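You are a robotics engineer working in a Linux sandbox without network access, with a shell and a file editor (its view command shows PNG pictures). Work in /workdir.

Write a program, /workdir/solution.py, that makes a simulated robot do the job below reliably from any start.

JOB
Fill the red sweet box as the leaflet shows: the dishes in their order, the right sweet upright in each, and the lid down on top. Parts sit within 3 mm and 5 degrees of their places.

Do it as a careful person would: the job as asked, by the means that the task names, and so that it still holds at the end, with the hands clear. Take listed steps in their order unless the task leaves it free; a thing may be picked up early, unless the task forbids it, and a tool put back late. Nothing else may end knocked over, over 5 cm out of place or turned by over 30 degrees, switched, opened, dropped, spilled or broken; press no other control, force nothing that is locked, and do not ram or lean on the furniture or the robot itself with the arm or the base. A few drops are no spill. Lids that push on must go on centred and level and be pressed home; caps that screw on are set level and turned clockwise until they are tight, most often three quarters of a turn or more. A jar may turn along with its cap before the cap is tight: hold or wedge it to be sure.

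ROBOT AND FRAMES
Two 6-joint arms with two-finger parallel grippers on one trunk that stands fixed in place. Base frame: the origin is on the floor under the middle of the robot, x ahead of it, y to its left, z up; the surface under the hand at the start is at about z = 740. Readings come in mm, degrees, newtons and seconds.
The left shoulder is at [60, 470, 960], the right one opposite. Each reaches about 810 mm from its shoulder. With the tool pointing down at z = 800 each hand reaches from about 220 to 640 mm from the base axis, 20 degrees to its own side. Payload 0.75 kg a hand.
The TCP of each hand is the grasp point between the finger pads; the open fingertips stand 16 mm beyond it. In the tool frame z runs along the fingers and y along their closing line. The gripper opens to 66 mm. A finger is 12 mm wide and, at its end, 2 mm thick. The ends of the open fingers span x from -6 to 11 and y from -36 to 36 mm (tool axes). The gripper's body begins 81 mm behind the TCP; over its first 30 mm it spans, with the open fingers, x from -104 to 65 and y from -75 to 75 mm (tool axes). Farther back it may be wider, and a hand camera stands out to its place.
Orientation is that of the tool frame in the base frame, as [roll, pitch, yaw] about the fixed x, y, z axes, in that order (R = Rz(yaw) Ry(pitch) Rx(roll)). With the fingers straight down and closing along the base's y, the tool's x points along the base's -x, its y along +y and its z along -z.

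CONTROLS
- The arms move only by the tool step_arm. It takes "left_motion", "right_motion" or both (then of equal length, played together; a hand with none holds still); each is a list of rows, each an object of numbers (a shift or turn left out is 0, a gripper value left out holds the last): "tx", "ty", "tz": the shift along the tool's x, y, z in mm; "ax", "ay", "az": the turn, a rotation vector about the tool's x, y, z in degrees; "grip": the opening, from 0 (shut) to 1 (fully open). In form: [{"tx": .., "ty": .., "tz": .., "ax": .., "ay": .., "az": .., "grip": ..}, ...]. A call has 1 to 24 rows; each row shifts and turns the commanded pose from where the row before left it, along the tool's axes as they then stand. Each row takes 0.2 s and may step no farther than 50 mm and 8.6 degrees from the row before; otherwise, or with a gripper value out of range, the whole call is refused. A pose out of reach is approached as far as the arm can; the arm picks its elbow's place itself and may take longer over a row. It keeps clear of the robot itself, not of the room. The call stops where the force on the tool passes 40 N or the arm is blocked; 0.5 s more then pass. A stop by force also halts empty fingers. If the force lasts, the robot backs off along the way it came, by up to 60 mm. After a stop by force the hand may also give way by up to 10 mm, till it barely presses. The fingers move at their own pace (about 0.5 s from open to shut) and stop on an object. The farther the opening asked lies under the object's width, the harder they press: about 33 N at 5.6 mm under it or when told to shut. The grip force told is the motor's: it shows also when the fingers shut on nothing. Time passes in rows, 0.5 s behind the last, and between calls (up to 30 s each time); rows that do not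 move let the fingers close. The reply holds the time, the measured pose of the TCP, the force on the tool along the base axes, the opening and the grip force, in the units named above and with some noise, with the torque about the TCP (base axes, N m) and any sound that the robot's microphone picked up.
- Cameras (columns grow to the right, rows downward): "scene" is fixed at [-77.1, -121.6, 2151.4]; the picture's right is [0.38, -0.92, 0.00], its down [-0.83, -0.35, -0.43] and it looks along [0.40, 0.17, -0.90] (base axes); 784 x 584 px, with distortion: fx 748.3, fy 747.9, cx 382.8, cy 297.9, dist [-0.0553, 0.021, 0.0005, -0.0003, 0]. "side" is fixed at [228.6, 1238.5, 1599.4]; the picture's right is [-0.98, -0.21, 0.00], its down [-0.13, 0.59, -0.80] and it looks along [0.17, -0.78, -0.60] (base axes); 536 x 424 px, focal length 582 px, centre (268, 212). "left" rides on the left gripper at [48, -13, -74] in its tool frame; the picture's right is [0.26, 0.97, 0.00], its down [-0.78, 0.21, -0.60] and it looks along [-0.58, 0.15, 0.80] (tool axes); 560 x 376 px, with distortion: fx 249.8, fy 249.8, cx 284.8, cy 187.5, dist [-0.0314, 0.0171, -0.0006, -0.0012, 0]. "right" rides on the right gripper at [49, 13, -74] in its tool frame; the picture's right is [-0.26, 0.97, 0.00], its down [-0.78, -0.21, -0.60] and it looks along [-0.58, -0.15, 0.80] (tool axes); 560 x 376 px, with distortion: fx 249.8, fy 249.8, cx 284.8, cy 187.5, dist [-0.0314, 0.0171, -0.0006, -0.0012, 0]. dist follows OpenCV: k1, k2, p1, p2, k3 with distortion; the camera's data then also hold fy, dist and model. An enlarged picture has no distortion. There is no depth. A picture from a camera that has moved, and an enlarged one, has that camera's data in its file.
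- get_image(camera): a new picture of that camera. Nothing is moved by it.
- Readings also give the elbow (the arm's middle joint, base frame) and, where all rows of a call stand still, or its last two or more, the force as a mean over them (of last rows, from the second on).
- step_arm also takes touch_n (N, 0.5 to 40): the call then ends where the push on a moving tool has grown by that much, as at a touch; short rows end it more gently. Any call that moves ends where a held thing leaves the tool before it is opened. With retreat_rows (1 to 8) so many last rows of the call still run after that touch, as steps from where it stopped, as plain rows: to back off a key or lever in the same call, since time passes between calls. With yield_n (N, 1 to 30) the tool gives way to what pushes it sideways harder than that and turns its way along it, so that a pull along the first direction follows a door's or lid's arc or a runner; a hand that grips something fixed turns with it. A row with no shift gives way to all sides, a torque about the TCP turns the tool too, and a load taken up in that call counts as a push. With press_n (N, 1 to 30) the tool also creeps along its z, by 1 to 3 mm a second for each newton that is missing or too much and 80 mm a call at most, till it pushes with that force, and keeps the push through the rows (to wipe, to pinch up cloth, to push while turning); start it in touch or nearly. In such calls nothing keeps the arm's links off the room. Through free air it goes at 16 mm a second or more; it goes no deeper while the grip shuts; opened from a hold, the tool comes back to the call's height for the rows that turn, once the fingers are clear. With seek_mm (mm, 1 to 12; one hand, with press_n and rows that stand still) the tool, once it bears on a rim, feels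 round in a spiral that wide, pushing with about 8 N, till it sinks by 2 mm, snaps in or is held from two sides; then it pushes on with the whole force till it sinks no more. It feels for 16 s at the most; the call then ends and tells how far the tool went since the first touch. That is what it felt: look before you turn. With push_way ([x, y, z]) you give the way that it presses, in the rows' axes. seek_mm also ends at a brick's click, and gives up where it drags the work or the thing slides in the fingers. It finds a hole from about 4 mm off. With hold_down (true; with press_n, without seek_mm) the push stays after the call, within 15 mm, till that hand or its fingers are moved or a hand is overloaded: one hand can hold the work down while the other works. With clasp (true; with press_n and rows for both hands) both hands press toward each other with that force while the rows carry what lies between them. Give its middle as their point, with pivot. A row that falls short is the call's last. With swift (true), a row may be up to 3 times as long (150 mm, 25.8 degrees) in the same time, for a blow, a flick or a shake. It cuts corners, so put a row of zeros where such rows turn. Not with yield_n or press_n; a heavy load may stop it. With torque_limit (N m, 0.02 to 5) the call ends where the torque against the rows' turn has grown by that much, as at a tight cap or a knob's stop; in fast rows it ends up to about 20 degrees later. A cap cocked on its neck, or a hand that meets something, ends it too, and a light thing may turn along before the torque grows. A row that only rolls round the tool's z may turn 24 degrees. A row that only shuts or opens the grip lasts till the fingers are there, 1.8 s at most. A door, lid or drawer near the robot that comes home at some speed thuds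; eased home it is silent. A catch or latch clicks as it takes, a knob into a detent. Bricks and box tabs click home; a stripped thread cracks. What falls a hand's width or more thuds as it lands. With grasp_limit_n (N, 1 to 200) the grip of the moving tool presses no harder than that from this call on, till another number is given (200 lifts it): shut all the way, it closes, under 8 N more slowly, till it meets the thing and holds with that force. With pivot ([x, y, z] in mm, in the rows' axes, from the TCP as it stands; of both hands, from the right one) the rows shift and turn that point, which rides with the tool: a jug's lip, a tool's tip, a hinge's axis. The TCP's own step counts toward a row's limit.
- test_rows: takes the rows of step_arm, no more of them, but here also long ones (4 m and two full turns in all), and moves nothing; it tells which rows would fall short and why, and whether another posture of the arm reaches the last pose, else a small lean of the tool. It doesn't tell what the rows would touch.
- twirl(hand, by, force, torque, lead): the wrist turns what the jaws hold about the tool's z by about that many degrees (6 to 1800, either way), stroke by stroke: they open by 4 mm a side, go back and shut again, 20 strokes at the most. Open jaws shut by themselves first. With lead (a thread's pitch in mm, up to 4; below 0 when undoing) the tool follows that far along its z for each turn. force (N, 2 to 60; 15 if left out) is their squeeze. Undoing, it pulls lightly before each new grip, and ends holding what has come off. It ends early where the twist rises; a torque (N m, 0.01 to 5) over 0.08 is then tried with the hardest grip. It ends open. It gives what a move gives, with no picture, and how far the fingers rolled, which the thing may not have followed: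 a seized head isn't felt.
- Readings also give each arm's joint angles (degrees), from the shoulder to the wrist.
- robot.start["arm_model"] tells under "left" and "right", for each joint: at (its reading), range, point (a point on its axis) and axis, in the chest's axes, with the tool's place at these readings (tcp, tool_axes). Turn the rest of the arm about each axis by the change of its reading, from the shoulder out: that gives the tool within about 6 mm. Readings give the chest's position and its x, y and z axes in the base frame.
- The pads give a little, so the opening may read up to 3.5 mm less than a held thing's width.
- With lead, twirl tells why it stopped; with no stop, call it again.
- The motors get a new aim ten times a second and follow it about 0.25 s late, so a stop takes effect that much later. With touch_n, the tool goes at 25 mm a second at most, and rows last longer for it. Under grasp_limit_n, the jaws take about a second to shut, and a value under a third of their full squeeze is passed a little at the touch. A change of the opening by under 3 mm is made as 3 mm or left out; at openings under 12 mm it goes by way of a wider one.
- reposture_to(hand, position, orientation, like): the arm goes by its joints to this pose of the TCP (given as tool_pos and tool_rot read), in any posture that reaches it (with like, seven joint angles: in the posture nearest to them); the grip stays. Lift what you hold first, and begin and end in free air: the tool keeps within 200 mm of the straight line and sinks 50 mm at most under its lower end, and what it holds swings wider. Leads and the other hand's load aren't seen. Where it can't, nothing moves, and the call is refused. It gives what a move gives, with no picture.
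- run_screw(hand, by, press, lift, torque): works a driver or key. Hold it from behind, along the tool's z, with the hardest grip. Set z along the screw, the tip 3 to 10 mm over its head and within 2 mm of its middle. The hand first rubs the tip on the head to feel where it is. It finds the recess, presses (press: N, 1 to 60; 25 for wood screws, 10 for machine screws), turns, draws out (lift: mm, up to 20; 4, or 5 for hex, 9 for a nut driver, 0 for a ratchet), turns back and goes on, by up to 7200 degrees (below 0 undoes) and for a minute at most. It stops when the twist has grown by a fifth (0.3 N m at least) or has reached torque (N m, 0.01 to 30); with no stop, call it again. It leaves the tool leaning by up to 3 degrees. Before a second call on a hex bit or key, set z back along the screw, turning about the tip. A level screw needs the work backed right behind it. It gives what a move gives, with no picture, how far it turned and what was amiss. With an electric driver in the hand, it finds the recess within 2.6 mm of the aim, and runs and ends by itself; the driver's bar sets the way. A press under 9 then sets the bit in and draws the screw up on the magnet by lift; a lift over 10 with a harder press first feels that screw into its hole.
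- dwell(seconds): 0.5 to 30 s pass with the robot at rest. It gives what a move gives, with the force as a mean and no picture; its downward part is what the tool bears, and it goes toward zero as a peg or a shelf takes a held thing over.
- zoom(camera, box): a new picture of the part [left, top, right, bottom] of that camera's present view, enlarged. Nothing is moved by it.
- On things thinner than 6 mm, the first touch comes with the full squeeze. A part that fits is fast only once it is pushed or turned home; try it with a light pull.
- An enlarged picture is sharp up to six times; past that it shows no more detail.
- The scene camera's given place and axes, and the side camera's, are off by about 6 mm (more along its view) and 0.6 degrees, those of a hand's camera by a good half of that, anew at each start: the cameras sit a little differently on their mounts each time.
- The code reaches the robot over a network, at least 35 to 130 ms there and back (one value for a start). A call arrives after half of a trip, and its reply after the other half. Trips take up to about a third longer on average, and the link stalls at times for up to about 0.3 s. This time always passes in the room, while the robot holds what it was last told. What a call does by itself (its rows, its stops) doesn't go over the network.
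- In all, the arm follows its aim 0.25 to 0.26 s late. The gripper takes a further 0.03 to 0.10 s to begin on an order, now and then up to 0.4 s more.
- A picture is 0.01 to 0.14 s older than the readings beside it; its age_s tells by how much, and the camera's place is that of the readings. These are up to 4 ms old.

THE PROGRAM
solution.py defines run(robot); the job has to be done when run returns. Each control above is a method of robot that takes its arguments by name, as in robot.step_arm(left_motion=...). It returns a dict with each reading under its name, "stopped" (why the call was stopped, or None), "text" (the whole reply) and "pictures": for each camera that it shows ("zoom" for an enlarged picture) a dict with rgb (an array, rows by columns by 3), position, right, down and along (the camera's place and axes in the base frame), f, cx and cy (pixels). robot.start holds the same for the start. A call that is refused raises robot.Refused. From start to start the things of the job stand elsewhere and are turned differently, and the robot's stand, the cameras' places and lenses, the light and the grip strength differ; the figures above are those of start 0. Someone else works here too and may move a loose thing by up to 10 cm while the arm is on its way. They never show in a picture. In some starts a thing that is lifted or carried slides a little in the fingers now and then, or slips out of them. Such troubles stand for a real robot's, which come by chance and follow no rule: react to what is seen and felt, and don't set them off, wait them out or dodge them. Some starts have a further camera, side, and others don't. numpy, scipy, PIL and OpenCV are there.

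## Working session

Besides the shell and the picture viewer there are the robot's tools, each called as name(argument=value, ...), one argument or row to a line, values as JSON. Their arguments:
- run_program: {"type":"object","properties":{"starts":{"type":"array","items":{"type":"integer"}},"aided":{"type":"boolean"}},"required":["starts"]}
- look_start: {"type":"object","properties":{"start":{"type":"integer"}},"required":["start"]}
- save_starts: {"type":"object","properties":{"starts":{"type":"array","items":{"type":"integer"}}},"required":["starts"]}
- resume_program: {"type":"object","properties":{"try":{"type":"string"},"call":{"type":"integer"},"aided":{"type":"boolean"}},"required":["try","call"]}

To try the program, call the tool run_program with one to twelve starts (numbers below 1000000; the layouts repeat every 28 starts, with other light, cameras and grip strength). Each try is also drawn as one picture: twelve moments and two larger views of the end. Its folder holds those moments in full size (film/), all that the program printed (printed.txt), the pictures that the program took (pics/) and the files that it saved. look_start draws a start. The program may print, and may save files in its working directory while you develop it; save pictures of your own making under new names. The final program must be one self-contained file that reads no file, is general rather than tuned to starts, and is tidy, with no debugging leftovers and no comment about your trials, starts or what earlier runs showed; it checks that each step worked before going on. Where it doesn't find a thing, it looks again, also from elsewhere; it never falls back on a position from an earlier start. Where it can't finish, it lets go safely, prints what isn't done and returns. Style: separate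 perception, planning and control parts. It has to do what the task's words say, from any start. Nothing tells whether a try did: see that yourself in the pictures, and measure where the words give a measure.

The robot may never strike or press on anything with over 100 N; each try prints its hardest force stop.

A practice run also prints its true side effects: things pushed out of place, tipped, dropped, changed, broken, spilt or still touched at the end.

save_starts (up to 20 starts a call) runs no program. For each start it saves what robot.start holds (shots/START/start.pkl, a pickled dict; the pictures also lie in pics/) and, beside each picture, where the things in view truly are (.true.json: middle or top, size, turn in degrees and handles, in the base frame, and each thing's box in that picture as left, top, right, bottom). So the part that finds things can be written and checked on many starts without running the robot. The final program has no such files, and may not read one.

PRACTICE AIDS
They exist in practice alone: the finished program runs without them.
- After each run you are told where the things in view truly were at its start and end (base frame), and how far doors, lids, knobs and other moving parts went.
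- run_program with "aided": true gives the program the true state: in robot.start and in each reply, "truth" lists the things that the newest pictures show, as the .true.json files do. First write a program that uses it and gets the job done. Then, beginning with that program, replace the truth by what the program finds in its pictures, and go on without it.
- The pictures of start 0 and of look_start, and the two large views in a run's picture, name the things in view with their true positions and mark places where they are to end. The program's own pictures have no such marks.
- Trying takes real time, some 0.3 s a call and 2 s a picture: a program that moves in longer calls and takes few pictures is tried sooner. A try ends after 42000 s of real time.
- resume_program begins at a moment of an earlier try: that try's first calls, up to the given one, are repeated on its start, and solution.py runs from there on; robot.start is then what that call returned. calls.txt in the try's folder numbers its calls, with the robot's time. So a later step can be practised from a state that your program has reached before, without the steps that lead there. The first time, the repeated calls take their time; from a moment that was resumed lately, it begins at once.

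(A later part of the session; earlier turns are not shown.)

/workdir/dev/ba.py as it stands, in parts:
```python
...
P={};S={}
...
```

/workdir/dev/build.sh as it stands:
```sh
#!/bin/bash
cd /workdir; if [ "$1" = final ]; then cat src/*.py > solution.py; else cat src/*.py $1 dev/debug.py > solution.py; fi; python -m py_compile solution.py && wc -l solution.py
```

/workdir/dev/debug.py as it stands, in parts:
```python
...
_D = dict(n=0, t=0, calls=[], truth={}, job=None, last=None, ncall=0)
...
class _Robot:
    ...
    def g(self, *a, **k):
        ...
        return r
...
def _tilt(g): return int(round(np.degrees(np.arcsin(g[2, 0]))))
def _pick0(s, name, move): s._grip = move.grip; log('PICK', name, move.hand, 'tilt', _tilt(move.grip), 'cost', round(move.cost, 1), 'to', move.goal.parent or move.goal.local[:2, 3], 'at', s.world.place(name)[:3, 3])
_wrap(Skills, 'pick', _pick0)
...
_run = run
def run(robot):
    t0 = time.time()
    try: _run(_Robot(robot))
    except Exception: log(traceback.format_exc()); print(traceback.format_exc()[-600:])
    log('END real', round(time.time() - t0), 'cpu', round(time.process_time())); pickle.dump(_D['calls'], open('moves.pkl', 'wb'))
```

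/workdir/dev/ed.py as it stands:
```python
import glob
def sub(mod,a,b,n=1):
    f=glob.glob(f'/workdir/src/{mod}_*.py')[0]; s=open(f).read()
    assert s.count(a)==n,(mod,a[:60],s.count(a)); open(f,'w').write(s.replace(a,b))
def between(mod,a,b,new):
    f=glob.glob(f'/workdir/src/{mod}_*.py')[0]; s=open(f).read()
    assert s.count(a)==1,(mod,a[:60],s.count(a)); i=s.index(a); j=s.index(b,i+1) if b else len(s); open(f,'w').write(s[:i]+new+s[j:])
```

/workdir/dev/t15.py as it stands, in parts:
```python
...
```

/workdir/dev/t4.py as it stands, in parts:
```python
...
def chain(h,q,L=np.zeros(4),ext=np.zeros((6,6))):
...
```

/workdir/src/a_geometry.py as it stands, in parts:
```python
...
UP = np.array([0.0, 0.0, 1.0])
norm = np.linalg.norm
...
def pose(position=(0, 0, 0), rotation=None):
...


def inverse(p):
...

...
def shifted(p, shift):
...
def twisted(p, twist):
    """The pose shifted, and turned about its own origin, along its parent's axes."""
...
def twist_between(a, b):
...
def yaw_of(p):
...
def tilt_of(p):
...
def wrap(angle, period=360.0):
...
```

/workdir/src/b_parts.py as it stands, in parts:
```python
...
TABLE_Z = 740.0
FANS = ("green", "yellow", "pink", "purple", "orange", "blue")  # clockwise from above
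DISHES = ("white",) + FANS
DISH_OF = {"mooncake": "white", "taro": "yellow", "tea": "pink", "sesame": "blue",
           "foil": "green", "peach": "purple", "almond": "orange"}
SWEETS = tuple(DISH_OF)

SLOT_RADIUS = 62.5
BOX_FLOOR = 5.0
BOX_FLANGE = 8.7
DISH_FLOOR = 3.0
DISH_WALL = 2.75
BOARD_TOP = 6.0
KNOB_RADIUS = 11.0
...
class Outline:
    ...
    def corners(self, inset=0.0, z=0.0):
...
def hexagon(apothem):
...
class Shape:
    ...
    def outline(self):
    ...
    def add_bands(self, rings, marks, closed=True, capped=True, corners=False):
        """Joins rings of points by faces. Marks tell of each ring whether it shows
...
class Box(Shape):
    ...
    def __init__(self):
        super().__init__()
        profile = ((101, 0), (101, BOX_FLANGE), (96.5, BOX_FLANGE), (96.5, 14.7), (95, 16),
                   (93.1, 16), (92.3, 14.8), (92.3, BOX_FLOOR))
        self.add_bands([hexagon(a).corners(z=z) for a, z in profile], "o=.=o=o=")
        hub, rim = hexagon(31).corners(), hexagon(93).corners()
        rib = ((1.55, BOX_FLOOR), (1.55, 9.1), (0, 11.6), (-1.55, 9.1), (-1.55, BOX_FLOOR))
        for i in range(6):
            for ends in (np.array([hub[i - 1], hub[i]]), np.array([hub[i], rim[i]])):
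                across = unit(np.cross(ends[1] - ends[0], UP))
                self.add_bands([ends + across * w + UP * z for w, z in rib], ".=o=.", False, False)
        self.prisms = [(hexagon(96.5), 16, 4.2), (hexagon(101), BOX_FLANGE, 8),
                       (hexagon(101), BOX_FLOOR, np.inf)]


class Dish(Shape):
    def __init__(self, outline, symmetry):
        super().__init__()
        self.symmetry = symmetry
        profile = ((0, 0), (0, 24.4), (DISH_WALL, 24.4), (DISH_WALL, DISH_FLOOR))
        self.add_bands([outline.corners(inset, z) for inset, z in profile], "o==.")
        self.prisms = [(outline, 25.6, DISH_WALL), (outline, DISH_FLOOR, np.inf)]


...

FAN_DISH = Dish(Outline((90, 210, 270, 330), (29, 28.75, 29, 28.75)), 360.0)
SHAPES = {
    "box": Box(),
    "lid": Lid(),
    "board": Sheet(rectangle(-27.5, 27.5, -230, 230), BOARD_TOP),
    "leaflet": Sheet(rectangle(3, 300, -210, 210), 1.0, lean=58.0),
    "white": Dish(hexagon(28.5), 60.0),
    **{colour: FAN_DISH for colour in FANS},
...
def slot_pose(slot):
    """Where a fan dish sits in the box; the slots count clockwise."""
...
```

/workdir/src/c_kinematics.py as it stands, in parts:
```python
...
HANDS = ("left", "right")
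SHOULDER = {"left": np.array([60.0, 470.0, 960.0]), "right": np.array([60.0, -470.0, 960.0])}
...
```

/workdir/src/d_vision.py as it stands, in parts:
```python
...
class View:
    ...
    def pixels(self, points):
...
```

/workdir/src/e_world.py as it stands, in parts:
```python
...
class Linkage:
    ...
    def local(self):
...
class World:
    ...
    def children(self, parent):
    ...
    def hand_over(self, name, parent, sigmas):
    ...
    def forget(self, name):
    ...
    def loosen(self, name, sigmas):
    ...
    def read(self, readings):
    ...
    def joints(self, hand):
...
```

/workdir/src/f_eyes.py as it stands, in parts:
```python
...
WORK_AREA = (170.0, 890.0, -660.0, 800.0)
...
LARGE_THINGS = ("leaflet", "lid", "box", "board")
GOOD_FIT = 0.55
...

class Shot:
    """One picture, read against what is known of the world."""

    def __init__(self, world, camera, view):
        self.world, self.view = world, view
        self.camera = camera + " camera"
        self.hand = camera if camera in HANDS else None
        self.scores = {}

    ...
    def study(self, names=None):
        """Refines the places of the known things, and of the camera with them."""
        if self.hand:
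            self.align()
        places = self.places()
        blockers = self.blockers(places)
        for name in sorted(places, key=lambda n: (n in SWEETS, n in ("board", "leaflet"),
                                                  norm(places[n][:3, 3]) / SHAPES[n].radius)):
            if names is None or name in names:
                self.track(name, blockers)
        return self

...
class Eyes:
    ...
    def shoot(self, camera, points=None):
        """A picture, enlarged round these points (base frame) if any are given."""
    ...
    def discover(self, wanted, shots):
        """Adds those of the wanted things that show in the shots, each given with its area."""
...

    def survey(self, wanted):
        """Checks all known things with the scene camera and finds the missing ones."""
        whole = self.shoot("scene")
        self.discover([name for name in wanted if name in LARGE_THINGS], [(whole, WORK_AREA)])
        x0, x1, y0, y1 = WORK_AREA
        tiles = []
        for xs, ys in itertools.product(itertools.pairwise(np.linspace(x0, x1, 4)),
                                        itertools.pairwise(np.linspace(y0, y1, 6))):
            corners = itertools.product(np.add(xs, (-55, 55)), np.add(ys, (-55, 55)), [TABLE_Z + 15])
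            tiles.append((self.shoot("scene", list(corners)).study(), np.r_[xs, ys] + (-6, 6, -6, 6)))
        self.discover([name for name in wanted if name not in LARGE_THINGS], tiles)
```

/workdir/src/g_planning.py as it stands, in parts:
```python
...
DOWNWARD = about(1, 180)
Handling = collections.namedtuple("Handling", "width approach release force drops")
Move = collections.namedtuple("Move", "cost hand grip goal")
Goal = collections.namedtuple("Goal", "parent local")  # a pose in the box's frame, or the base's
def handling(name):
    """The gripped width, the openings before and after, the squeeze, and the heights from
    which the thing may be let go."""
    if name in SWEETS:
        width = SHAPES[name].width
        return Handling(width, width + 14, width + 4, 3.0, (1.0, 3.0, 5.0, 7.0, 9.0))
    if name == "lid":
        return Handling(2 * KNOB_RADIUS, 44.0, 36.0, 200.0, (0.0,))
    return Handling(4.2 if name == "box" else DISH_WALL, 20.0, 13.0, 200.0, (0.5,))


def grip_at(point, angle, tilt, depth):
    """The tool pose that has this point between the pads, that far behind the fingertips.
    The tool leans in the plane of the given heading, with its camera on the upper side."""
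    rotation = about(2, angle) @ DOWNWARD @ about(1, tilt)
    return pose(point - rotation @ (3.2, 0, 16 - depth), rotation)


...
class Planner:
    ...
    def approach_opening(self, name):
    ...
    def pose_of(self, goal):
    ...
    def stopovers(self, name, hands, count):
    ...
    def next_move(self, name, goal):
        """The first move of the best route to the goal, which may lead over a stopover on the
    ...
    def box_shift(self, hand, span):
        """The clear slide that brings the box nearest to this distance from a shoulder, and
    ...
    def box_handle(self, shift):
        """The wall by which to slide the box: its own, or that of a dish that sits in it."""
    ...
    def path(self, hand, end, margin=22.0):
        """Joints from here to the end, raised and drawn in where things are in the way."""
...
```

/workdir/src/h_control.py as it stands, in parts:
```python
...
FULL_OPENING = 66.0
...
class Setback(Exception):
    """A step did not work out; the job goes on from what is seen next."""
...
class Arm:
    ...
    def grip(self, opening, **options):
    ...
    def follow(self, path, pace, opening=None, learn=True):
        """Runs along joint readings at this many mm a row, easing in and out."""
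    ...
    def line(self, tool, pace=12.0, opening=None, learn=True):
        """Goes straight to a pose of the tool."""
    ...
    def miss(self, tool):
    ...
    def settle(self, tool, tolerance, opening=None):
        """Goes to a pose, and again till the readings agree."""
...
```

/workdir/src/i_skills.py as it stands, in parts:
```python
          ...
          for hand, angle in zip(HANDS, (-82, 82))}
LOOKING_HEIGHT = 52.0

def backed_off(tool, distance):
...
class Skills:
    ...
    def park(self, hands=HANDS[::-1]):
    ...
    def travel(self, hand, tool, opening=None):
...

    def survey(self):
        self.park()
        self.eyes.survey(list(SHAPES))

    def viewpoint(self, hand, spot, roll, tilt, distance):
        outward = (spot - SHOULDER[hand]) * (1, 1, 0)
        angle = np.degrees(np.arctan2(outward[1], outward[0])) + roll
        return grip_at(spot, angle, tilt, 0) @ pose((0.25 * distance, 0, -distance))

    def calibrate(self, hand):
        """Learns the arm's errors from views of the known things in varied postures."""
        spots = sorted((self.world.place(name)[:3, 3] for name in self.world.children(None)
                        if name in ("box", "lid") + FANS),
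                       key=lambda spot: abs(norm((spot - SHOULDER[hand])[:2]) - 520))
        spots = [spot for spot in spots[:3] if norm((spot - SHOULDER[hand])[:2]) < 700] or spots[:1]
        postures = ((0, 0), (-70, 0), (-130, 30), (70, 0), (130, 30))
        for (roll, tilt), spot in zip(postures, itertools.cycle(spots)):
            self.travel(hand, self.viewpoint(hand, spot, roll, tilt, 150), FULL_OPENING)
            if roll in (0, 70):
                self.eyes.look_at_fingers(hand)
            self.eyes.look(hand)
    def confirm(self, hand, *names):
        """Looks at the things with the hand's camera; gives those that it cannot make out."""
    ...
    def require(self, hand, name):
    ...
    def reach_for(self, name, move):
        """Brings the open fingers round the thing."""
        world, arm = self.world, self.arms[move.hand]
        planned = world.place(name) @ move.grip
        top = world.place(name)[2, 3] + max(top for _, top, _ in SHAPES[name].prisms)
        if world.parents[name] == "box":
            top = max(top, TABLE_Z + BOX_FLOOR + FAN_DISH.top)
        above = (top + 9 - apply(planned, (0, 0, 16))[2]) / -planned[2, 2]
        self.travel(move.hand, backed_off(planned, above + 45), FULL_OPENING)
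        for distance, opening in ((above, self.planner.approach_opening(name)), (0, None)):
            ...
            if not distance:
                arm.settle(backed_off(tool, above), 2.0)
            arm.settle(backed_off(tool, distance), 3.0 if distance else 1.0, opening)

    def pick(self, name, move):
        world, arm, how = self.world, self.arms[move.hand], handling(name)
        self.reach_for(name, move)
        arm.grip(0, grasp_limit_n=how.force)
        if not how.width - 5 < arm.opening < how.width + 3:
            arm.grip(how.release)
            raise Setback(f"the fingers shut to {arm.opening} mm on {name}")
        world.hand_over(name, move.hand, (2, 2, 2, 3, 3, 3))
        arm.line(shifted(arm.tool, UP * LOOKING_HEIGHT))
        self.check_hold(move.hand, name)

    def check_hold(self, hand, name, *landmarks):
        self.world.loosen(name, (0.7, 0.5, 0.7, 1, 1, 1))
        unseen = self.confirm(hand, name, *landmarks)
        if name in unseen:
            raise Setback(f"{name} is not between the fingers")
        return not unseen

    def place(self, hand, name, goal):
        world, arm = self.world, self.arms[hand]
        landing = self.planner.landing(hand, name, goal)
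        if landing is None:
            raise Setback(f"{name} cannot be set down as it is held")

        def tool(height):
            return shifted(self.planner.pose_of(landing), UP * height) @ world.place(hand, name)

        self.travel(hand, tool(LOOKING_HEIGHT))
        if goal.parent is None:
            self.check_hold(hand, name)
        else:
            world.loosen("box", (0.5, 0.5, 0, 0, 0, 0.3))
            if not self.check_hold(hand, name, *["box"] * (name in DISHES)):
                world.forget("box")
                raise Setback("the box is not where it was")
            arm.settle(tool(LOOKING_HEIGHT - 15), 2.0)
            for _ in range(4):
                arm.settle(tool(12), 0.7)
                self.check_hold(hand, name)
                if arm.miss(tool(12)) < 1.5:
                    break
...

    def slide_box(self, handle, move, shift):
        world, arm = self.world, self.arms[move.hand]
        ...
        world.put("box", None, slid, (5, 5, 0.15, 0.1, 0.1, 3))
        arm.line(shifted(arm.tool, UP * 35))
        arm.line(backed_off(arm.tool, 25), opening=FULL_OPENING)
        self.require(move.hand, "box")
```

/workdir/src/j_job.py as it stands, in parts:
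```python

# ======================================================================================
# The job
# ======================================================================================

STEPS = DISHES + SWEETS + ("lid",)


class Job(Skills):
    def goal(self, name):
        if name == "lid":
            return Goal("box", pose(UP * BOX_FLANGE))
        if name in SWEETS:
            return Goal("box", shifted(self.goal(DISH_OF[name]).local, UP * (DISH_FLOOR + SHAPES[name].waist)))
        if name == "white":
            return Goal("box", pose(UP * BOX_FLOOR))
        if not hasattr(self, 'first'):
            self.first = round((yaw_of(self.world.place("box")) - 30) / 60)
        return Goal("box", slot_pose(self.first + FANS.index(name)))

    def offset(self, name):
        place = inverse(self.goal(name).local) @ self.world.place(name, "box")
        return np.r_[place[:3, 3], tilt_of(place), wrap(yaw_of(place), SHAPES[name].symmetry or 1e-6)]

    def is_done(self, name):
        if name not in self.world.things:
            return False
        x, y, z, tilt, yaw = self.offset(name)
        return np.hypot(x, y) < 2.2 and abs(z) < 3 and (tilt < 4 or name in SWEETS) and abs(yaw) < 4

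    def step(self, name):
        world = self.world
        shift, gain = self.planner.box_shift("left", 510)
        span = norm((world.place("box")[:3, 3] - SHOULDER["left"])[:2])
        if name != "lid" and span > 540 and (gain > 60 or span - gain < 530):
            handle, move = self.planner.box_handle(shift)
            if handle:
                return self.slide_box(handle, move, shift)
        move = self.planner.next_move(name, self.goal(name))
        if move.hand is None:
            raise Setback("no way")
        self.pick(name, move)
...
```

View /workdir/dev/m1.png

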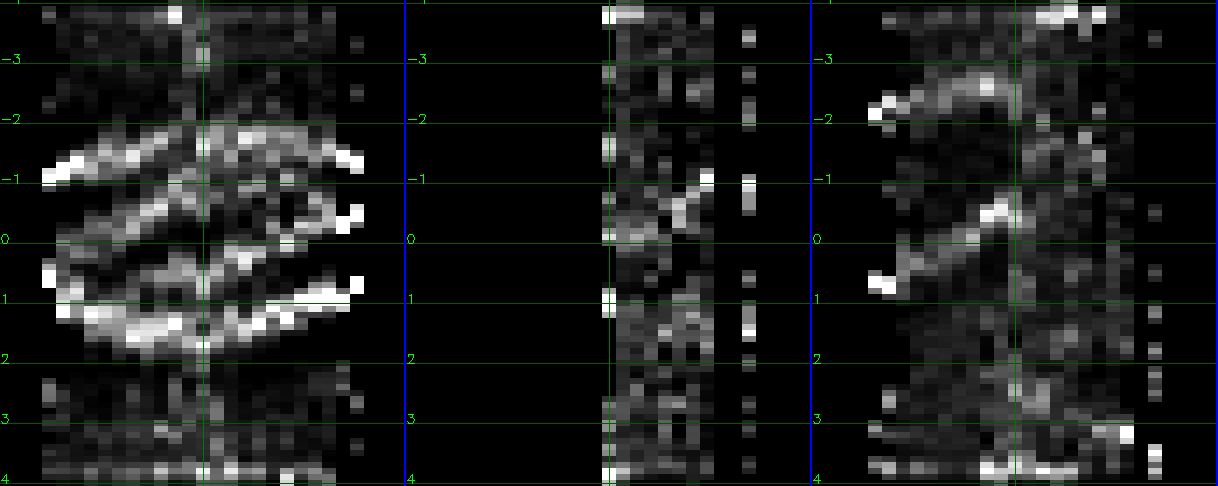

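```bash
cd /workdir/dev && cat > e.py <<'EOF'
from ed import *
sub('b',"DISH_FLOOR = 3.0\nDISH_WALL = 2.75","DISH_FLOOR = 3.7\nDISH_WALL = 3.2")
sub('b',"""((0, 0), (0, 24.4), (DISH_WALL, 24.4), (DISH_WALL, DISH_FLOOR))
        self.add_bands([outline.corners(inset, z) for inset, z in profile], "o==.")""","""((1.5, 0), (0.2, 1.5), (0, 24.8), (DISH_WALL, 24.8), (DISH_WALL, DISH_FLOOR))
        self.add_bands([outline.corners(inset, z) for inset, z in profile], "oo==.")""")
sub('b',"(29, 28.75, 29, 28.75)","(29.2, 29.05, 29.2, 29.05)")
sub('b',"hexagon(28.5)","hexagon(28.9)")
EOF
python e.py; cat > t20.py <<'EOF'
import sys; sys.argv=['x','008','1','geom']
exec(open('ba.py').read())
ims=[]
for sel,d0,z in ((lambda l:l[1] in(1.5,1.6),0,10),(lambda l:l[1]==93.1,94.4,15),(lambda l:l[1:]==(92.3,5),92.3,5)):
    Hh=np.zeros((81,29)); Nn=np.zeros(29)+1e-9
    for s in shots:
        for ok,(mid,half),L,D in s.obs:
            if ok[1]!='box': continue
            x,y,a=P[ok]; T=inverse(twisted(s.cam,P[s.k]))@twisted(base[ok],np.array([x,y,0,0,0,a])); eye=inverse(T)[:3,3]
            for m,h,l,nn in zip(mid,half,L,D):
                if not sel(l): continue
                c=m+nn*(d0-m@nn); c[2]=z; r=eye-c
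                if norm(r)>190: continue
                phi=np.arctan2(r@nn,r[2]); perp=nn*np.cos(phi)-UP*np.sin(phi)
                pts=c+np.linspace(-4.1,4.1,83)[:,None,None]*perp+np.linspace(-.8,.8,7)[:,None]*h
                uv=s.view.pixels(pts@T[:3,:3].T+T[:3,3]).astype(np.float32)
                pr=cv2.remap(s.view.smooth,uv,None,cv2.INTER_CUBIC,borderMode=1).mean(1); pr=cv2.GaussianBlur(pr,(1,7),0); g=norm(pr[2:]-pr[:-2],axis=1); ct=norm((pr[2:]-pr[:-2])/pr[1:-1],axis=1)*2.2
                pk=np.r_[0,(g[1:-1]>g[2:])&(g[1:-1]>g[:-2]),0]*(ct>.025)*ct/(ct+.1)
                b=int(round(np.degrees(phi)/5))+14
                if 0<=b<29: Hh[:,b]+=pk; Nn[b]+=1
    im=cv2.resize(np.clip(cv2.GaussianBlur(Hh/Nn,(1,3),0)*1600,0,255).astype(np.uint8),(29*14,81*6),interpolation=cv2.INTER_NEAREST); im=cv2.cvtColor(im,cv2.COLOR_GRAY2BGR)
    for k in range(-4,5): cv2.line(im,(0,243+60*k),(406,243+60*k),(0,90,0),1); cv2.putText(im,str(k),(0,243+60*k),0,.45,(0,255,0))
    im[:,203]=(0,120,0); im[:,-2:]=(255,0,0); ims.append(im)
cv2.imwrite('m1.png',np.hstack(ims))
EOF
python t20.py | grep -v ^lid
```

```text
53 median 0.244 within .5 0.731
box 0.0 11.6 [ 0.05 -0.52] 143 0.99
box 1.5 9.1 [ 0.02 -0.66] 580 0.87
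box 1.6 9.1 [-0.01 -0.72] 510 0.78
box 101.0 0.0 [-0.05  0.12] 198 0.84
box 101.0 8.7 [0.2  0.07] 815 0.96
box 29.4 9.1 [-0.01 -0.6 ] 199 0.77
box 31.0 11.6 [ 0.09 -0.57] 49 1.0
box 32.6 9.1 [ 0.08 -0.67] 294 0.75
box 92.3 14.8 [0.71 1.27] 154 0.98
box 92.3 5.0 [ 0.11 -0.68] 830 0.75
box 93.1 16.0 [-0.13 -0.08] 1049 0.85
box 95.0 16.0 [-0.84 -0.6 ] 187 0.94
box 96.5 14.7 [-0.24  0.08] 954 0.73
fan0 0.0 24.8 [-0.13  0.25] 845 0.74
fan0 0.2 1.5 [0.32 0.98] 227 0.74
fan0 1.5 0.0 [-0.42 -0.18] 22 1.0
fan0 3.2 24.8 [-0.02  0.18] 778 0.69
fan1 0.0 24.8 [-0.16  0.19] 989 0.73
fan1 0.2 1.5 [0.13 0.82] 330 0.76
fan1 1.5 0.0 [-0.45 -0.12] 137 0.89
fan1 3.2 24.8 [0.07 0.23] 1013 0.63
fan2 0.0 24.8 [-0.1   0.14] 287 0.71
fan2 0.2 1.5 [-0.41 -0.32] 119 0.76
fan2 1.5 0.0 [ 0.02 -0.23] 47 0.81
fan2 3.2 24.8 [-0.05  0.42] 218 0.68
white 0.0 24.8 [0.06 0.19] 470 0.87
white 0.2 1.5 [1.26 2.4 ] 97 0.52
white 1.5 0.0 [-0.35  0.23] 7 0.43
white 3.2 24.8 [ 0.02 -0.13] 363 0.64
```

View /workdir/dev/m1.png

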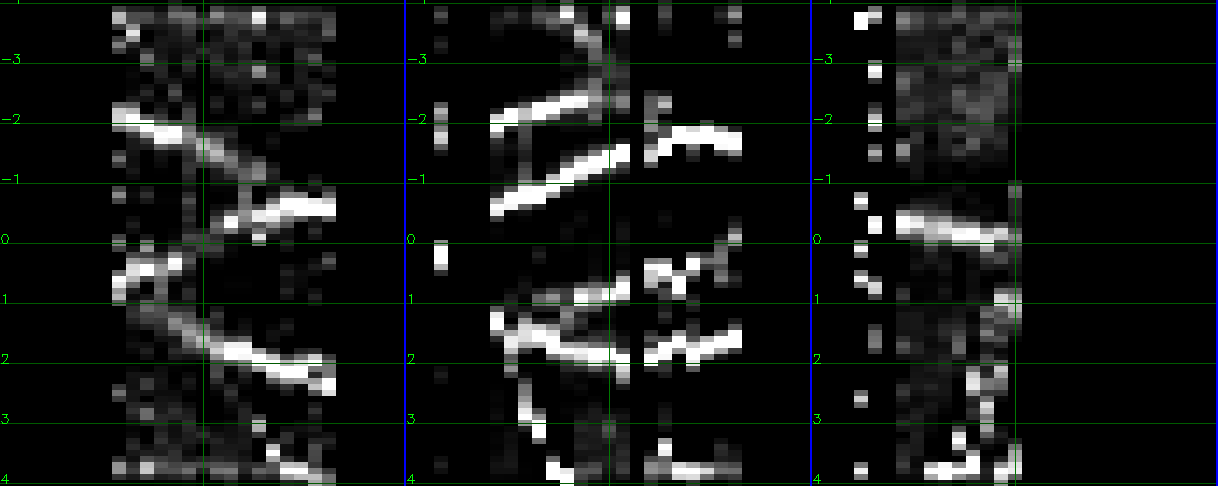

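```bash
cd /workdir/dev && cat > e.py <<'EOF'
from ed import *
sub('b',"(0, 24.8), (DISH_WALL, 24.8)","(0, 25), (DISH_WALL, 25)")
sub('b',"(29.2, 29.05, 29.2, 29.05)","(29.1, 28.95, 29.1, 28.95)")
sub('b',"hexagon(28.9)","hexagon(28.95)")
sub('b',"BOX_FLANGE = 8.7","BOX_FLANGE = 8.8")
between('b',"        profile = ((101, 0), (101, BOX_FLANGE)","        hub, rim",'''        profile = ((101, 0), (101.2, BOX_FLANGE), (96.3, BOX_FLANGE), (96.3, 15), (95.2, 16),
                   (93, 16), (92.1, 15), (92.3, 4.5))
        self.add_bands([hexagon(a).corners(z=z) for a, z in profile], "o=.=o===")
''')
sub('b',"((1.55, BOX_FLOOR), (1.55, 9.1), (0, 11.6), (-1.55, 9.1), (-1.55, BOX_FLOOR))","((1.6, 4.5), (1.6, 8.45), (0, 11), (-1.6, 8.45), (-1.6, 4.5))")
sub('b',"SLOT_RADIUS = 62.5","SLOT_RADIUS = 62.4")

between('f',"    def survey(self, wanted):",None,'''    def review(self, wanted, shots):
        """Drops those of the wanted things that have gone, and looks for all that are missing."""
        for shot, _ in shots:
            shot.study()
        for name in wanted:
            scores = [shot.scores[name] for shot, _ in shots if name in shot.scores]
            if scores and max(scores) < GOOD_FIT:
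                self.world.forget(name)
        self.discover(wanted, shots)

    def survey(self, wanted):
        """Goes over the table with the scene camera: as a whole, then enlarged piece by piece."""
        self.review([name for name in wanted if name in LARGE_THINGS], [(self.shoot("scene"), WORK_AREA)])
        tiles = []
        for x0, x1, y0, y1 in patches(3, 5):
            corners = itertools.product((x0 - 50, x1 + 50), (y0 - 50, y1 + 50), [TABLE_Z + 15])
            tiles.append((self.shoot("scene", list(corners)), (x0, x1, y0, y1)))
        self.review([name for name in wanted if name not in LARGE_THINGS], tiles)
''')
sub('f','''class Shot:''','''def patches(rows, columns):
    """The work area in slightly overlapping pieces."""
    xs, ys = np.linspace(*WORK_AREA[:2], rows + 1), np.linspace(*WORK_AREA[2:], columns + 1)
    return [np.r_[x, y] + (-6, 6, -6, 6)
            for y, x in itertools.product(itertools.pairwise(ys), itertools.pairwise(xs))]


class Shot:''')
sub('f',"""            if names is None or name in names:
""","""            if name in (names or places) and self.world.parents[name] in (None, "box", self.hand):
""")

between('i',"    def survey(self):","    def viewpoint",'''    def survey(self):
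        """Looks the table over from above. A hand that holds something stays over the table."""
        self.park([hand for hand in HANDS if not self.world.children(hand)])
        wanted = list(SHAPES)
        for hand in HANDS:
            if self.world.children(hand):
                self.arms[hand].follow(self.planner.path(hand, np.r_[ASIDE[hand], self.world.joints(hand)[1:]]), 28)
                wanted = ["box"]
        self.eyes.survey(wanted)

    def tour(self, name):
        """Looks for a thing with the hands' cameras, piece by piece of the table."""
        for area in patches(3, 6):
            spot = np.array([area[:2].mean(), area[2:].mean(), TABLE_Z])
            hand = HANDS[int(spot[1] < 0)]
            if name not in self.world.things and not self.world.children(hand):
                self.travel(hand, self.viewpoint(hand, spot, 0, 0, 190), FULL_OPENING)
                self.eyes.discover([name], [(self.eyes.look(hand), area)])

''')
sub('i',"LOOKING_HEIGHT = 52.0",'ASIDE = {"left": 5.0, "right": 12.0}\nLOOKING_HEIGHT = 52.0')
between('i',"    def pick(self, name, move):","    def slide_box",'''    def pick(self, name, move):
        world, arm, how = self.world, self.arms[move.hand], handling(name)
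        self.reach_for(name, move)
        arm.grip(0, grasp_limit_n=how.force)
        if not self.is_gripped(move.hand, name):
            opening = arm.opening
            arm.grip(self.planner.approach_opening(name), grasp_limit_n=200)
            world.loosen(name, (4, 4, 1, 1, 1, 5))
            raise Setback(f"the fingers shut to {opening} mm on {name}")
        world.hand_over(name, move.hand, (2, 2, 2, 3, 3, 3))

    def is_gripped(self, hand, name):
        width = handling(name).width
        return max(width - 6, 1.0) < self.arms[hand].opening < width + 3

    def check_hold(self, hand, name, *landmarks):
        """Sees how the thing sits in the fingers; tells whether the landmarks show, too."""
        self.world.loosen(name, (0.7, 0.5, 0.7, 1, 1, 1))
        unseen = self.confirm(hand, name, *landmarks)
        if name in unseen or not self.is_gripped(hand, name):
            raise Setback(f"{name} is not between the fingers")
        return not unseen

    def place(self, hand, name, goal):
        """Carries the held thing to the goal and sets it down there."""
        world, arm, how = self.world, self.arms[hand], handling(name)
        far = norm((self.planner.pose_of(goal) - world.place(name))[:3, 3]) > 8
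        if far:
            arm.line(shifted(arm.tool, UP * max(15, TABLE_Z + LOOKING_HEIGHT - world.place(name)[2, 3] + SHAPES[name].waist)))
        self.check_hold(hand, name)
        landing = self.planner.landing(hand, name, goal)
        if landing is None:
            raise Setback(f"{name} cannot be set down as it is held")

        def tool(height):
            return shifted(self.planner.pose_of(landing), UP * height) @ world.place(hand, name)

        if far:
            self.travel(hand, tool(LOOKING_HEIGHT))
            if goal.parent:
                world.loosen("box", (0.5, 0.5, 0, 0, 0, 0.3))
            if not self.check_hold(hand, name, *self.landmarks(name, goal)):
                world.forget("box")
                raise Setback("the box is not where it was")
            arm.settle(tool(LOOKING_HEIGHT - 15), 3.0)
        for _ in range(4 if goal.parent else 0):
            arm.settle(tool(how.hover), how.tolerance)
            self.check_hold(hand, name)
            if arm.miss(tool(how.hover)) < how.tolerance + 1:
                break
        arm.settle(tool(how.hover), how.tolerance if goal.parent else 3.0)
        if how.hover:
            arm.line(tool(0), pace=5, learn=False)
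        self.let_go(hand, name)
        self.require(hand, name)

    def landmarks(self, name, goal):
        if goal.parent is None or name == "lid":
            return []
        return [DISH_OF.get(name, "box")]

    def let_go(self, hand, name):
        world, arm = self.world, self.arms[hand]
        self.eyes.settle(name, world.place(name), 2.0)
        arm.grip(handling(name).release, grasp_limit_n=200)
        for other in ("box", DISH_OF.get(name)):
            if world.parents[name] == "box" and other in world.things:
                world.loosen(other, (0.6, 0.6, 0, 0, 0, 0.4))
        self.withdraw(hand)

    def withdraw(self, hand):
        arm = self.arms[hand]
        arm.line(shifted(arm.tool, UP * 30))
        arm.line(backed_off(arm.tool, 25), opening=FULL_OPENING)

''')
sub('i',"""        arm.line(shifted(arm.tool, UP * 35))
        arm.line(backed_off(arm.tool, 25), opening=FULL_OPENING)
        self.require(move.hand, "box")""","""        self.withdraw(move.hand)
        self.require(move.hand, "box")""")
sub('i',"3.0 if distance else 1.0, opening)","4.0 if distance else 1.2, opening)")
sub('i',"arm.settle(backed_off(tool, above), 2.0)","arm.settle(backed_off(tool, above), 2.5)")
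sub('g','"width approach release force drops"','"width approach release force drops hover tolerance"')
between('g','    """The gripped width,','def grip_at','''    """The gripped width, the openings before and after, the squeeze, the heights from which
    the thing may be let go, and how high over that and how finely it is lined up."""
    if name in SWEETS:
        width = SHAPES[name].width
        return Handling(width, width + 14, width + 4, 3.0, (2.0, 3.5, 5.0, 7.0, 9.0), 0.0, 0.7)
    if name == "lid":
        return Handling(2 * KNOB_RADIUS, 44.0, 36.0, 200.0, (0.0,), 11.0, 0.7)
    return Handling(4.2 if name == "box" else DISH_WALL, 20.0, 13.0, 200.0, (0.5,), 14.0, 1.2)


''')
open('../src/j_job.py','w').write('''

# ======================================================================================
# The job
# ======================================================================================

STEPS = DISHES + SWEETS + ("lid",)
MOST_TRIES = 9


class Job(Skills):
    def __init__(self, robot):
        super().__init__(robot)
        self.tries = collections.Counter()

    def first_slot(self):
        """The green dish's slot: where it sits, or else that on the near left."""
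        for slot in range(6) if "green" in self.world.children("box") else ():
            if norm(twist_between(slot_pose(slot), self.world.place("green", "box"))) < 10:
                return slot
        return round((yaw_of(self.world.place("box")) - 30) / 60)

    def goal(self, name):
        if name in SWEETS:
            dish = DISH_OF[name]
            spot = self.goal(dish).local[:3, 3]
            if dish in self.world.things:
                spot[:2] += np.clip(self.world.place(dish, "box")[:2, 3] - spot[:2], -1, 1) / 2
            return Goal("box", pose(spot + UP * (DISH_FLOOR + SHAPES[name].waist)))
        if name in FANS:
            return Goal("box", slot_pose(self.first_slot() + FANS.index(name)))
        return Goal("box", pose(UP * (BOX_FLANGE if name == "lid" else BOX_FLOOR)))

    def offset(self, name):
        place = inverse(self.goal(name).local) @ self.world.place(name, "box")
        return np.r_[place[:3, 3], tilt_of(place), wrap(yaw_of(place), SHAPES[name].symmetry or 1e-6)]

    def is_done(self, name):
        if name not in self.world.children("box"):
            return False
        x, y, z, tilt, yaw = self.offset(name)
        if name in SWEETS:
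            return np.hypot(x, y) < min(1.5 + 0.2 * self.tries[name], 2.8) and z < 3
        return np.hypot(x, y) < 2.4 and z < 2.0 and tilt < 3.5 and abs(yaw) < 4

    def find(self, name):
        for look in (self.survey, self.survey, functools.partial(self.tour, name)):
            if name not in self.world.things:
                look()
        if name not in self.world.things:
            raise Setback(f"{name} is nowhere to be seen")

    def unload(self, hand, name, wanted):
        """Sets down what the hand still holds: in its place if that is wanted and within reach."""
        goals = itertools.chain([self.goal(name)] if wanted else [], self.planner.stopovers(name, [hand], 6))
        for goal in goals:
            if self.planner.landing(hand, name, goal):
                return self.place(hand, name, goal)
        raise Setback(f"there is no place for {name}")

    def draw_box(self):
        shift, gain = self.planner.box_shift("left", 510)
        span = norm((self.world.place("box")[:3, 3] - SHOULDER["left"])[:2])
        if span > 540 and (gain > 60 or span - gain < 530):
            handle, move = self.planner.box_handle(shift)
            if handle:
                self.slide_box(handle, move, shift)

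    def step(self, name):
        self.find("box")
        for hand in HANDS:
            for held in self.world.children(hand):
                return self.unload(hand, held, held == name)
        self.find(name)
        if self.is_done(name):
            return
        if name != "lid":
            self.draw_box()
        move = self.planner.next_move(name, self.goal(name))
        if move.hand is None:
            raise Setback(f"there is no way to move {name}")
        self.pick(name, move)
        self.place(move.hand, name, move.goal)

    def recover(self):
        for hand, arm in self.arms.items():
            for name in self.world.children(hand):
                arm.grip(0)
                if not self.is_gripped(hand, name):
                    self.world.forget(name)
            if arm.tool[2, 3] < TABLE_Z + 85:
                arm.line(shifted(arm.tool, UP * (TABLE_Z + 95 - arm.tool[2, 3])))

    def undone(self):
        return [name for name in STEPS if not self.is_done(name)]

    def do(self):
        self.survey()
        for hand in HANDS[::-1]:
            self.calibrate(hand)
        while self.undone() and self.tries[self.undone()[0]] < MOST_TRIES:
            name = self.undone()[0]
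            try:
                self.step(name)
            except Setback as setback:
                print(setback)
                self.recover()
            self.tries[name] += 1
        self.park()
        print("Not done:", self.undone())


def run(robot):
    Job(robot).do()
''')
s=open('debug.py').read()
s=s.replace("'at', s.world.place(name)[:3, 3])","'at', s.world.place(name)[:3, 3], 'lean', round(tilt_of(s.world.place(name))), 'TRUE', _D['truth'].get(name, {}).get('centre'), _D['truth'].get(name, {}).get('tilt'))")
s=s.replace("    try: _run(_Robot(robot))\n","    try: _run(_Robot(robot)); _D['job'].eyes.look('scene', 'box')\n")
open('debug.py','w').write(s)
EOF
python e.py && python t15.py | tail -1 && ./build.sh
```

```text
white in box by fits [-0.81 -0.19  6.41  0.95  2.82  0.02]
1872 solution.py
```

run_program(
  starts=[12,3,7],
  aided=true,
)

```text
start 12: the program ran to its end; ended at 1164 s after 940 calls; force stops 0; side effects: none; picture: runs/011_start12/film.png
truly, at the start (base frame, mm): lacquer sweet box middle [506.0, 48.0, 748.0], turned -68.0 degrees; white centre dish middle [314.0, 143.0, 753.0], turned -79.0 degrees; pink fan dish middle [427.0, 417.0, 753.0], turned -87.0 degrees; yellow fan dish middle [304.0, 277.0, 753.0], turned 166.0 degrees; green fan dish middle [563.0, 276.0, 753.0], turned -44.0 degrees; blue fan dish middle [353.0, 528.0, 753.0], turned 158.0 degrees; orange fan dish middle [427.0, 291.0, 753.0], turned -80.0 degrees; purple fan dish middle [542.0, 485.0, 753.0], turned 68.0 degrees; small mooncake middle [389.0, -225.0, 755.0], turned -78.0 degrees; green tea cake middle [349.0, -34.0, 755.0], turned -78.0 degrees; taro cake middle [391.0, -453.0, 749.0], turned -26.0 degrees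; red foil sweet middle [320.0, 16.0, 756.0], turned -74.0 degrees; sesame ball middle [558.0, -463.0, 753.0], turned -21.0 degrees; almond cake middle [412.0, -150.0, 752.0], turned -79.0 degrees; peach bun middle [341.0, -100.0, 760.0], turned 146.0 degrees; sweet box lid middle [582.0, -239.0, 770.0], turned -79.0 degrees
truly, at the end (base frame, mm): lacquer sweet box middle [467.0, 128.0, 748.0], turned -69.0 degrees; white centre dish middle [468.0, 128.0, 758.0], turned -69.0 degrees; pink fan dish middle [526.0, 149.0, 758.0], turned -69.0 degrees; yellow fan dish middle [478.0, 190.0, 758.0], turned -9.0 degrees; green fan dish middle [420.0, 168.0, 758.0], turned 51.0 degrees; blue fan dish middle [409.0, 106.0, 758.0], turned 111.0 degrees; orange fan dish middle [457.0, 67.0, 758.0], turned 171.0 degrees; purple fan dish middle [515.0, 89.0, 758.0], turned -129.0 degrees; small mooncake middle [467.0, 129.0, 758.0], turned -64.0 degrees; green tea cake middle [528.0, 150.0, 758.0], turned -50.0 degrees; taro cake middle [478.0, 189.0, 758.0], turned 24.0 degrees; red foil sweet middle [419.0, 167.0, 759.0], turned -3.0 degrees; sesame ball middle [408.0, 107.0, 762.0], turned 70.0 degrees; almond cake middle [455.0, 70.0, 757.0], turned -74.0 degrees; peach bun middle [516.0, 88.0, 763.0], turned 180.0 degrees; sweet box lid middle [468.0, 128.0, 779.0], turned -10.0 degrees
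pink is not where it was
almond is not between the fingers
orange cannot be set down as it is held
there is no way to move pink
there is no way to move pink
there is no way to move pink
there is no way to move pink
there is no way to move pink
there is no way to move pink
there is no way to move pink
Not done: ['pink', 'almond']

start 3: the program ran to its end; ended at 431 s after 323 calls; force stops 0; side effects: none; picture: runs/011_start3/film.png
truly, at the start (base frame, mm): lacquer sweet box middle [576.0, 109.0, 748.0], turned -86.0 degrees; white centre dish middle [379.0, 190.0, 753.0], turned -90.0 degrees; pink fan dish middle [513.0, 470.0, 753.0], turned -93.0 degrees; yellow fan dish middle [430.0, 285.0, 753.0], turned -177.0 degrees; green fan dish middle [720.0, 347.0, 753.0], turned -34.0 degrees; blue fan dish middle [399.0, 382.0, 753.0], turned 91.0 degrees; orange fan dish middle [585.0, 311.0, 753.0], turned -93.0 degrees; purple fan dish middle [630.0, 535.0, 753.0], turned 120.0 degrees; small mooncake middle [432.0, -25.0, 755.0], turned 64.0 degrees; green tea cake middle [354.0, -10.0, 749.0], turned -82.0 degrees; taro cake middle [401.0, -354.0, 752.0], turned 36.0 degrees; red foil sweet middle [398.0, 60.0, 756.0], turned -178.0 degrees; sesame ball middle [427.0, -270.0, 759.0], turned -157.0 degrees; almond cake middle [476.0, -390.0, 748.0], turned 12.0 degrees; peach bun middle [363.0, -64.0, 757.0], turned 100.0 degrees; sweet box lid middle [612.0, -232.0, 770.0], turned -90.0 degrees
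truly, at the end (base frame, mm): lacquer sweet box middle [520.0, 238.0, 748.0], turned -88.0 degrees; white centre dish middle [521.0, 238.0, 758.0], turned -88.0 degrees; pink fan dish middle [583.0, 239.0, 758.0], turned -88.0 degrees; yellow fan dish middle [549.0, 293.0, 758.0], turned -28.0 degrees; green fan dish middle [487.0, 291.0, 758.0], turned 32.0 degrees; blue fan dish middle [458.0, 234.0, 758.0], turned 92.0 degrees; orange fan dish middle [491.0, 182.0, 758.0], turned 152.0 degrees; purple fan dish middle [553.0, 184.0, 758.0], turned -148.0 degrees; small mooncake middle [432.0, -25.0, 754.0], turned 64.0 degrees; green tea cake middle [354.0, -10.0, 749.0], turned -82.0 degrees; taro cake middle [401.0, -354.0, 752.0], turned 35.0 degrees; red foil sweet middle [397.0, 60.0, 756.0], turned -178.0 degrees; sesame ball middle [427.0, -270.0, 759.0], turned -157.0 degrees; almond cake middle [476.0, -390.0, 748.0], turned 12.0 degrees; peach bun middle [362.0, -63.0, 757.0], turned 101.0 degrees; sweet box lid middle [612.0, -232.0, 770.0], turned -90.0 degrees
pink cannot be set down as it is held
there is no way to move white
there is no way to move white
there is no way to move white
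there is no way to move white
there is no way to move white
there is no way to move white
there is no way to move white
there is no way to move white
Not done: ['white', 'green', 'blue', 'mooncake', 'taro', 'tea', 'sesame', 'foil', 'peach', 'almond', 'lid']

start 7: the program ran to its end; ended at 270 s after 207 calls; force stops 0; side effects: sb pink is still touched; picture: runs/011_start7/film.png
truly, at the start (base frame, mm): lacquer sweet box middle [567.0, 136.0, 748.0], turned -85.0 degrees; white centre dish middle [397.0, 194.0, 753.0], turned -85.0 degrees; pink fan dish middle [480.0, 561.0, 753.0], turned -104.0 degrees; yellow fan dish middle [360.0, 299.0, 753.0], turned -83.0 degrees; green fan dish middle [606.0, 407.0, 753.0], turned 157.0 degrees; blue fan dish middle [355.0, 465.0, 753.0], turned -70.0 degrees; orange fan dish middle [469.0, 329.0, 753.0], turned -80.0 degrees; purple fan dish middle [676.0, 533.0, 753.0], turned 3.0 degrees; small mooncake middle [456.0, -177.0, 753.0], turned 101.0 degrees; green tea cake middle [441.0, -51.0, 753.0], turned -70.0 degrees; taro cake middle [634.0, -370.0, 749.0], turned 123.0 degrees; red foil sweet middle [353.0, 116.0, 754.0], turned 51.0 degrees; sesame ball middle [405.0, -378.0, 753.0], turned -53.0 degrees; almond cake middle [396.0, -247.0, 754.0], turned -41.0 degrees; peach bun middle [330.0, 12.0, 754.0], turned -146.0 degrees; sweet box lid middle [594.0, -162.0, 770.0], turned -84.0 degrees
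truly, at the end (base frame, mm): lacquer sweet box middle [568.0, 136.0, 748.0], turned -85.0 degrees; white centre dish middle [567.0, 136.0, 758.0], turned -25.0 degrees; pink fan dish middle [76.0, 198.0, 995.0], turned 36.0 degrees; yellow fan dish middle [595.0, 193.0, 758.0], turned -25.0 degrees; green fan dish middle [533.0, 188.0, 758.0], turned 35.0 degrees; blue fan dish middle [355.0, 465.0, 753.0], turned -70.0 degrees; orange fan dish middle [469.0, 329.0, 753.0], turned -80.0 degrees; purple fan dish middle [676.0, 533.0, 753.0], turned 3.0 degrees; small mooncake middle [456.0, -177.0, 753.0], turned 101.0 degrees; green tea cake middle [441.0, -51.0, 753.0], turned -70.0 degrees; taro cake middle [634.0, -370.0, 749.0], turned 123.0 degrees; red foil sweet middle [353.0, 116.0, 754.0], turned 51.0 degrees; sesame ball middle [405.0, -378.0, 753.0], turned -53.0 degrees; almond cake middle [396.0, -247.0, 754.0], turned -41.0 degrees; peach bun middle [330.0, 12.0, 754.0], turned -146.0 degrees; sweet box lid middle [594.0, -162.0, 770.0], turned -84.0 degrees
pink cannot be set down as it is held
there is no place for pink
there is no place for pink
there is no place for pink
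there is no place for pink
there is no place for pink
Not done: ['pink', 'purple', 'orange', 'blue', 'mooncake', 'taro', 'tea', 'sesame', 'foil', 'peach', 'almond', 'lid']
```

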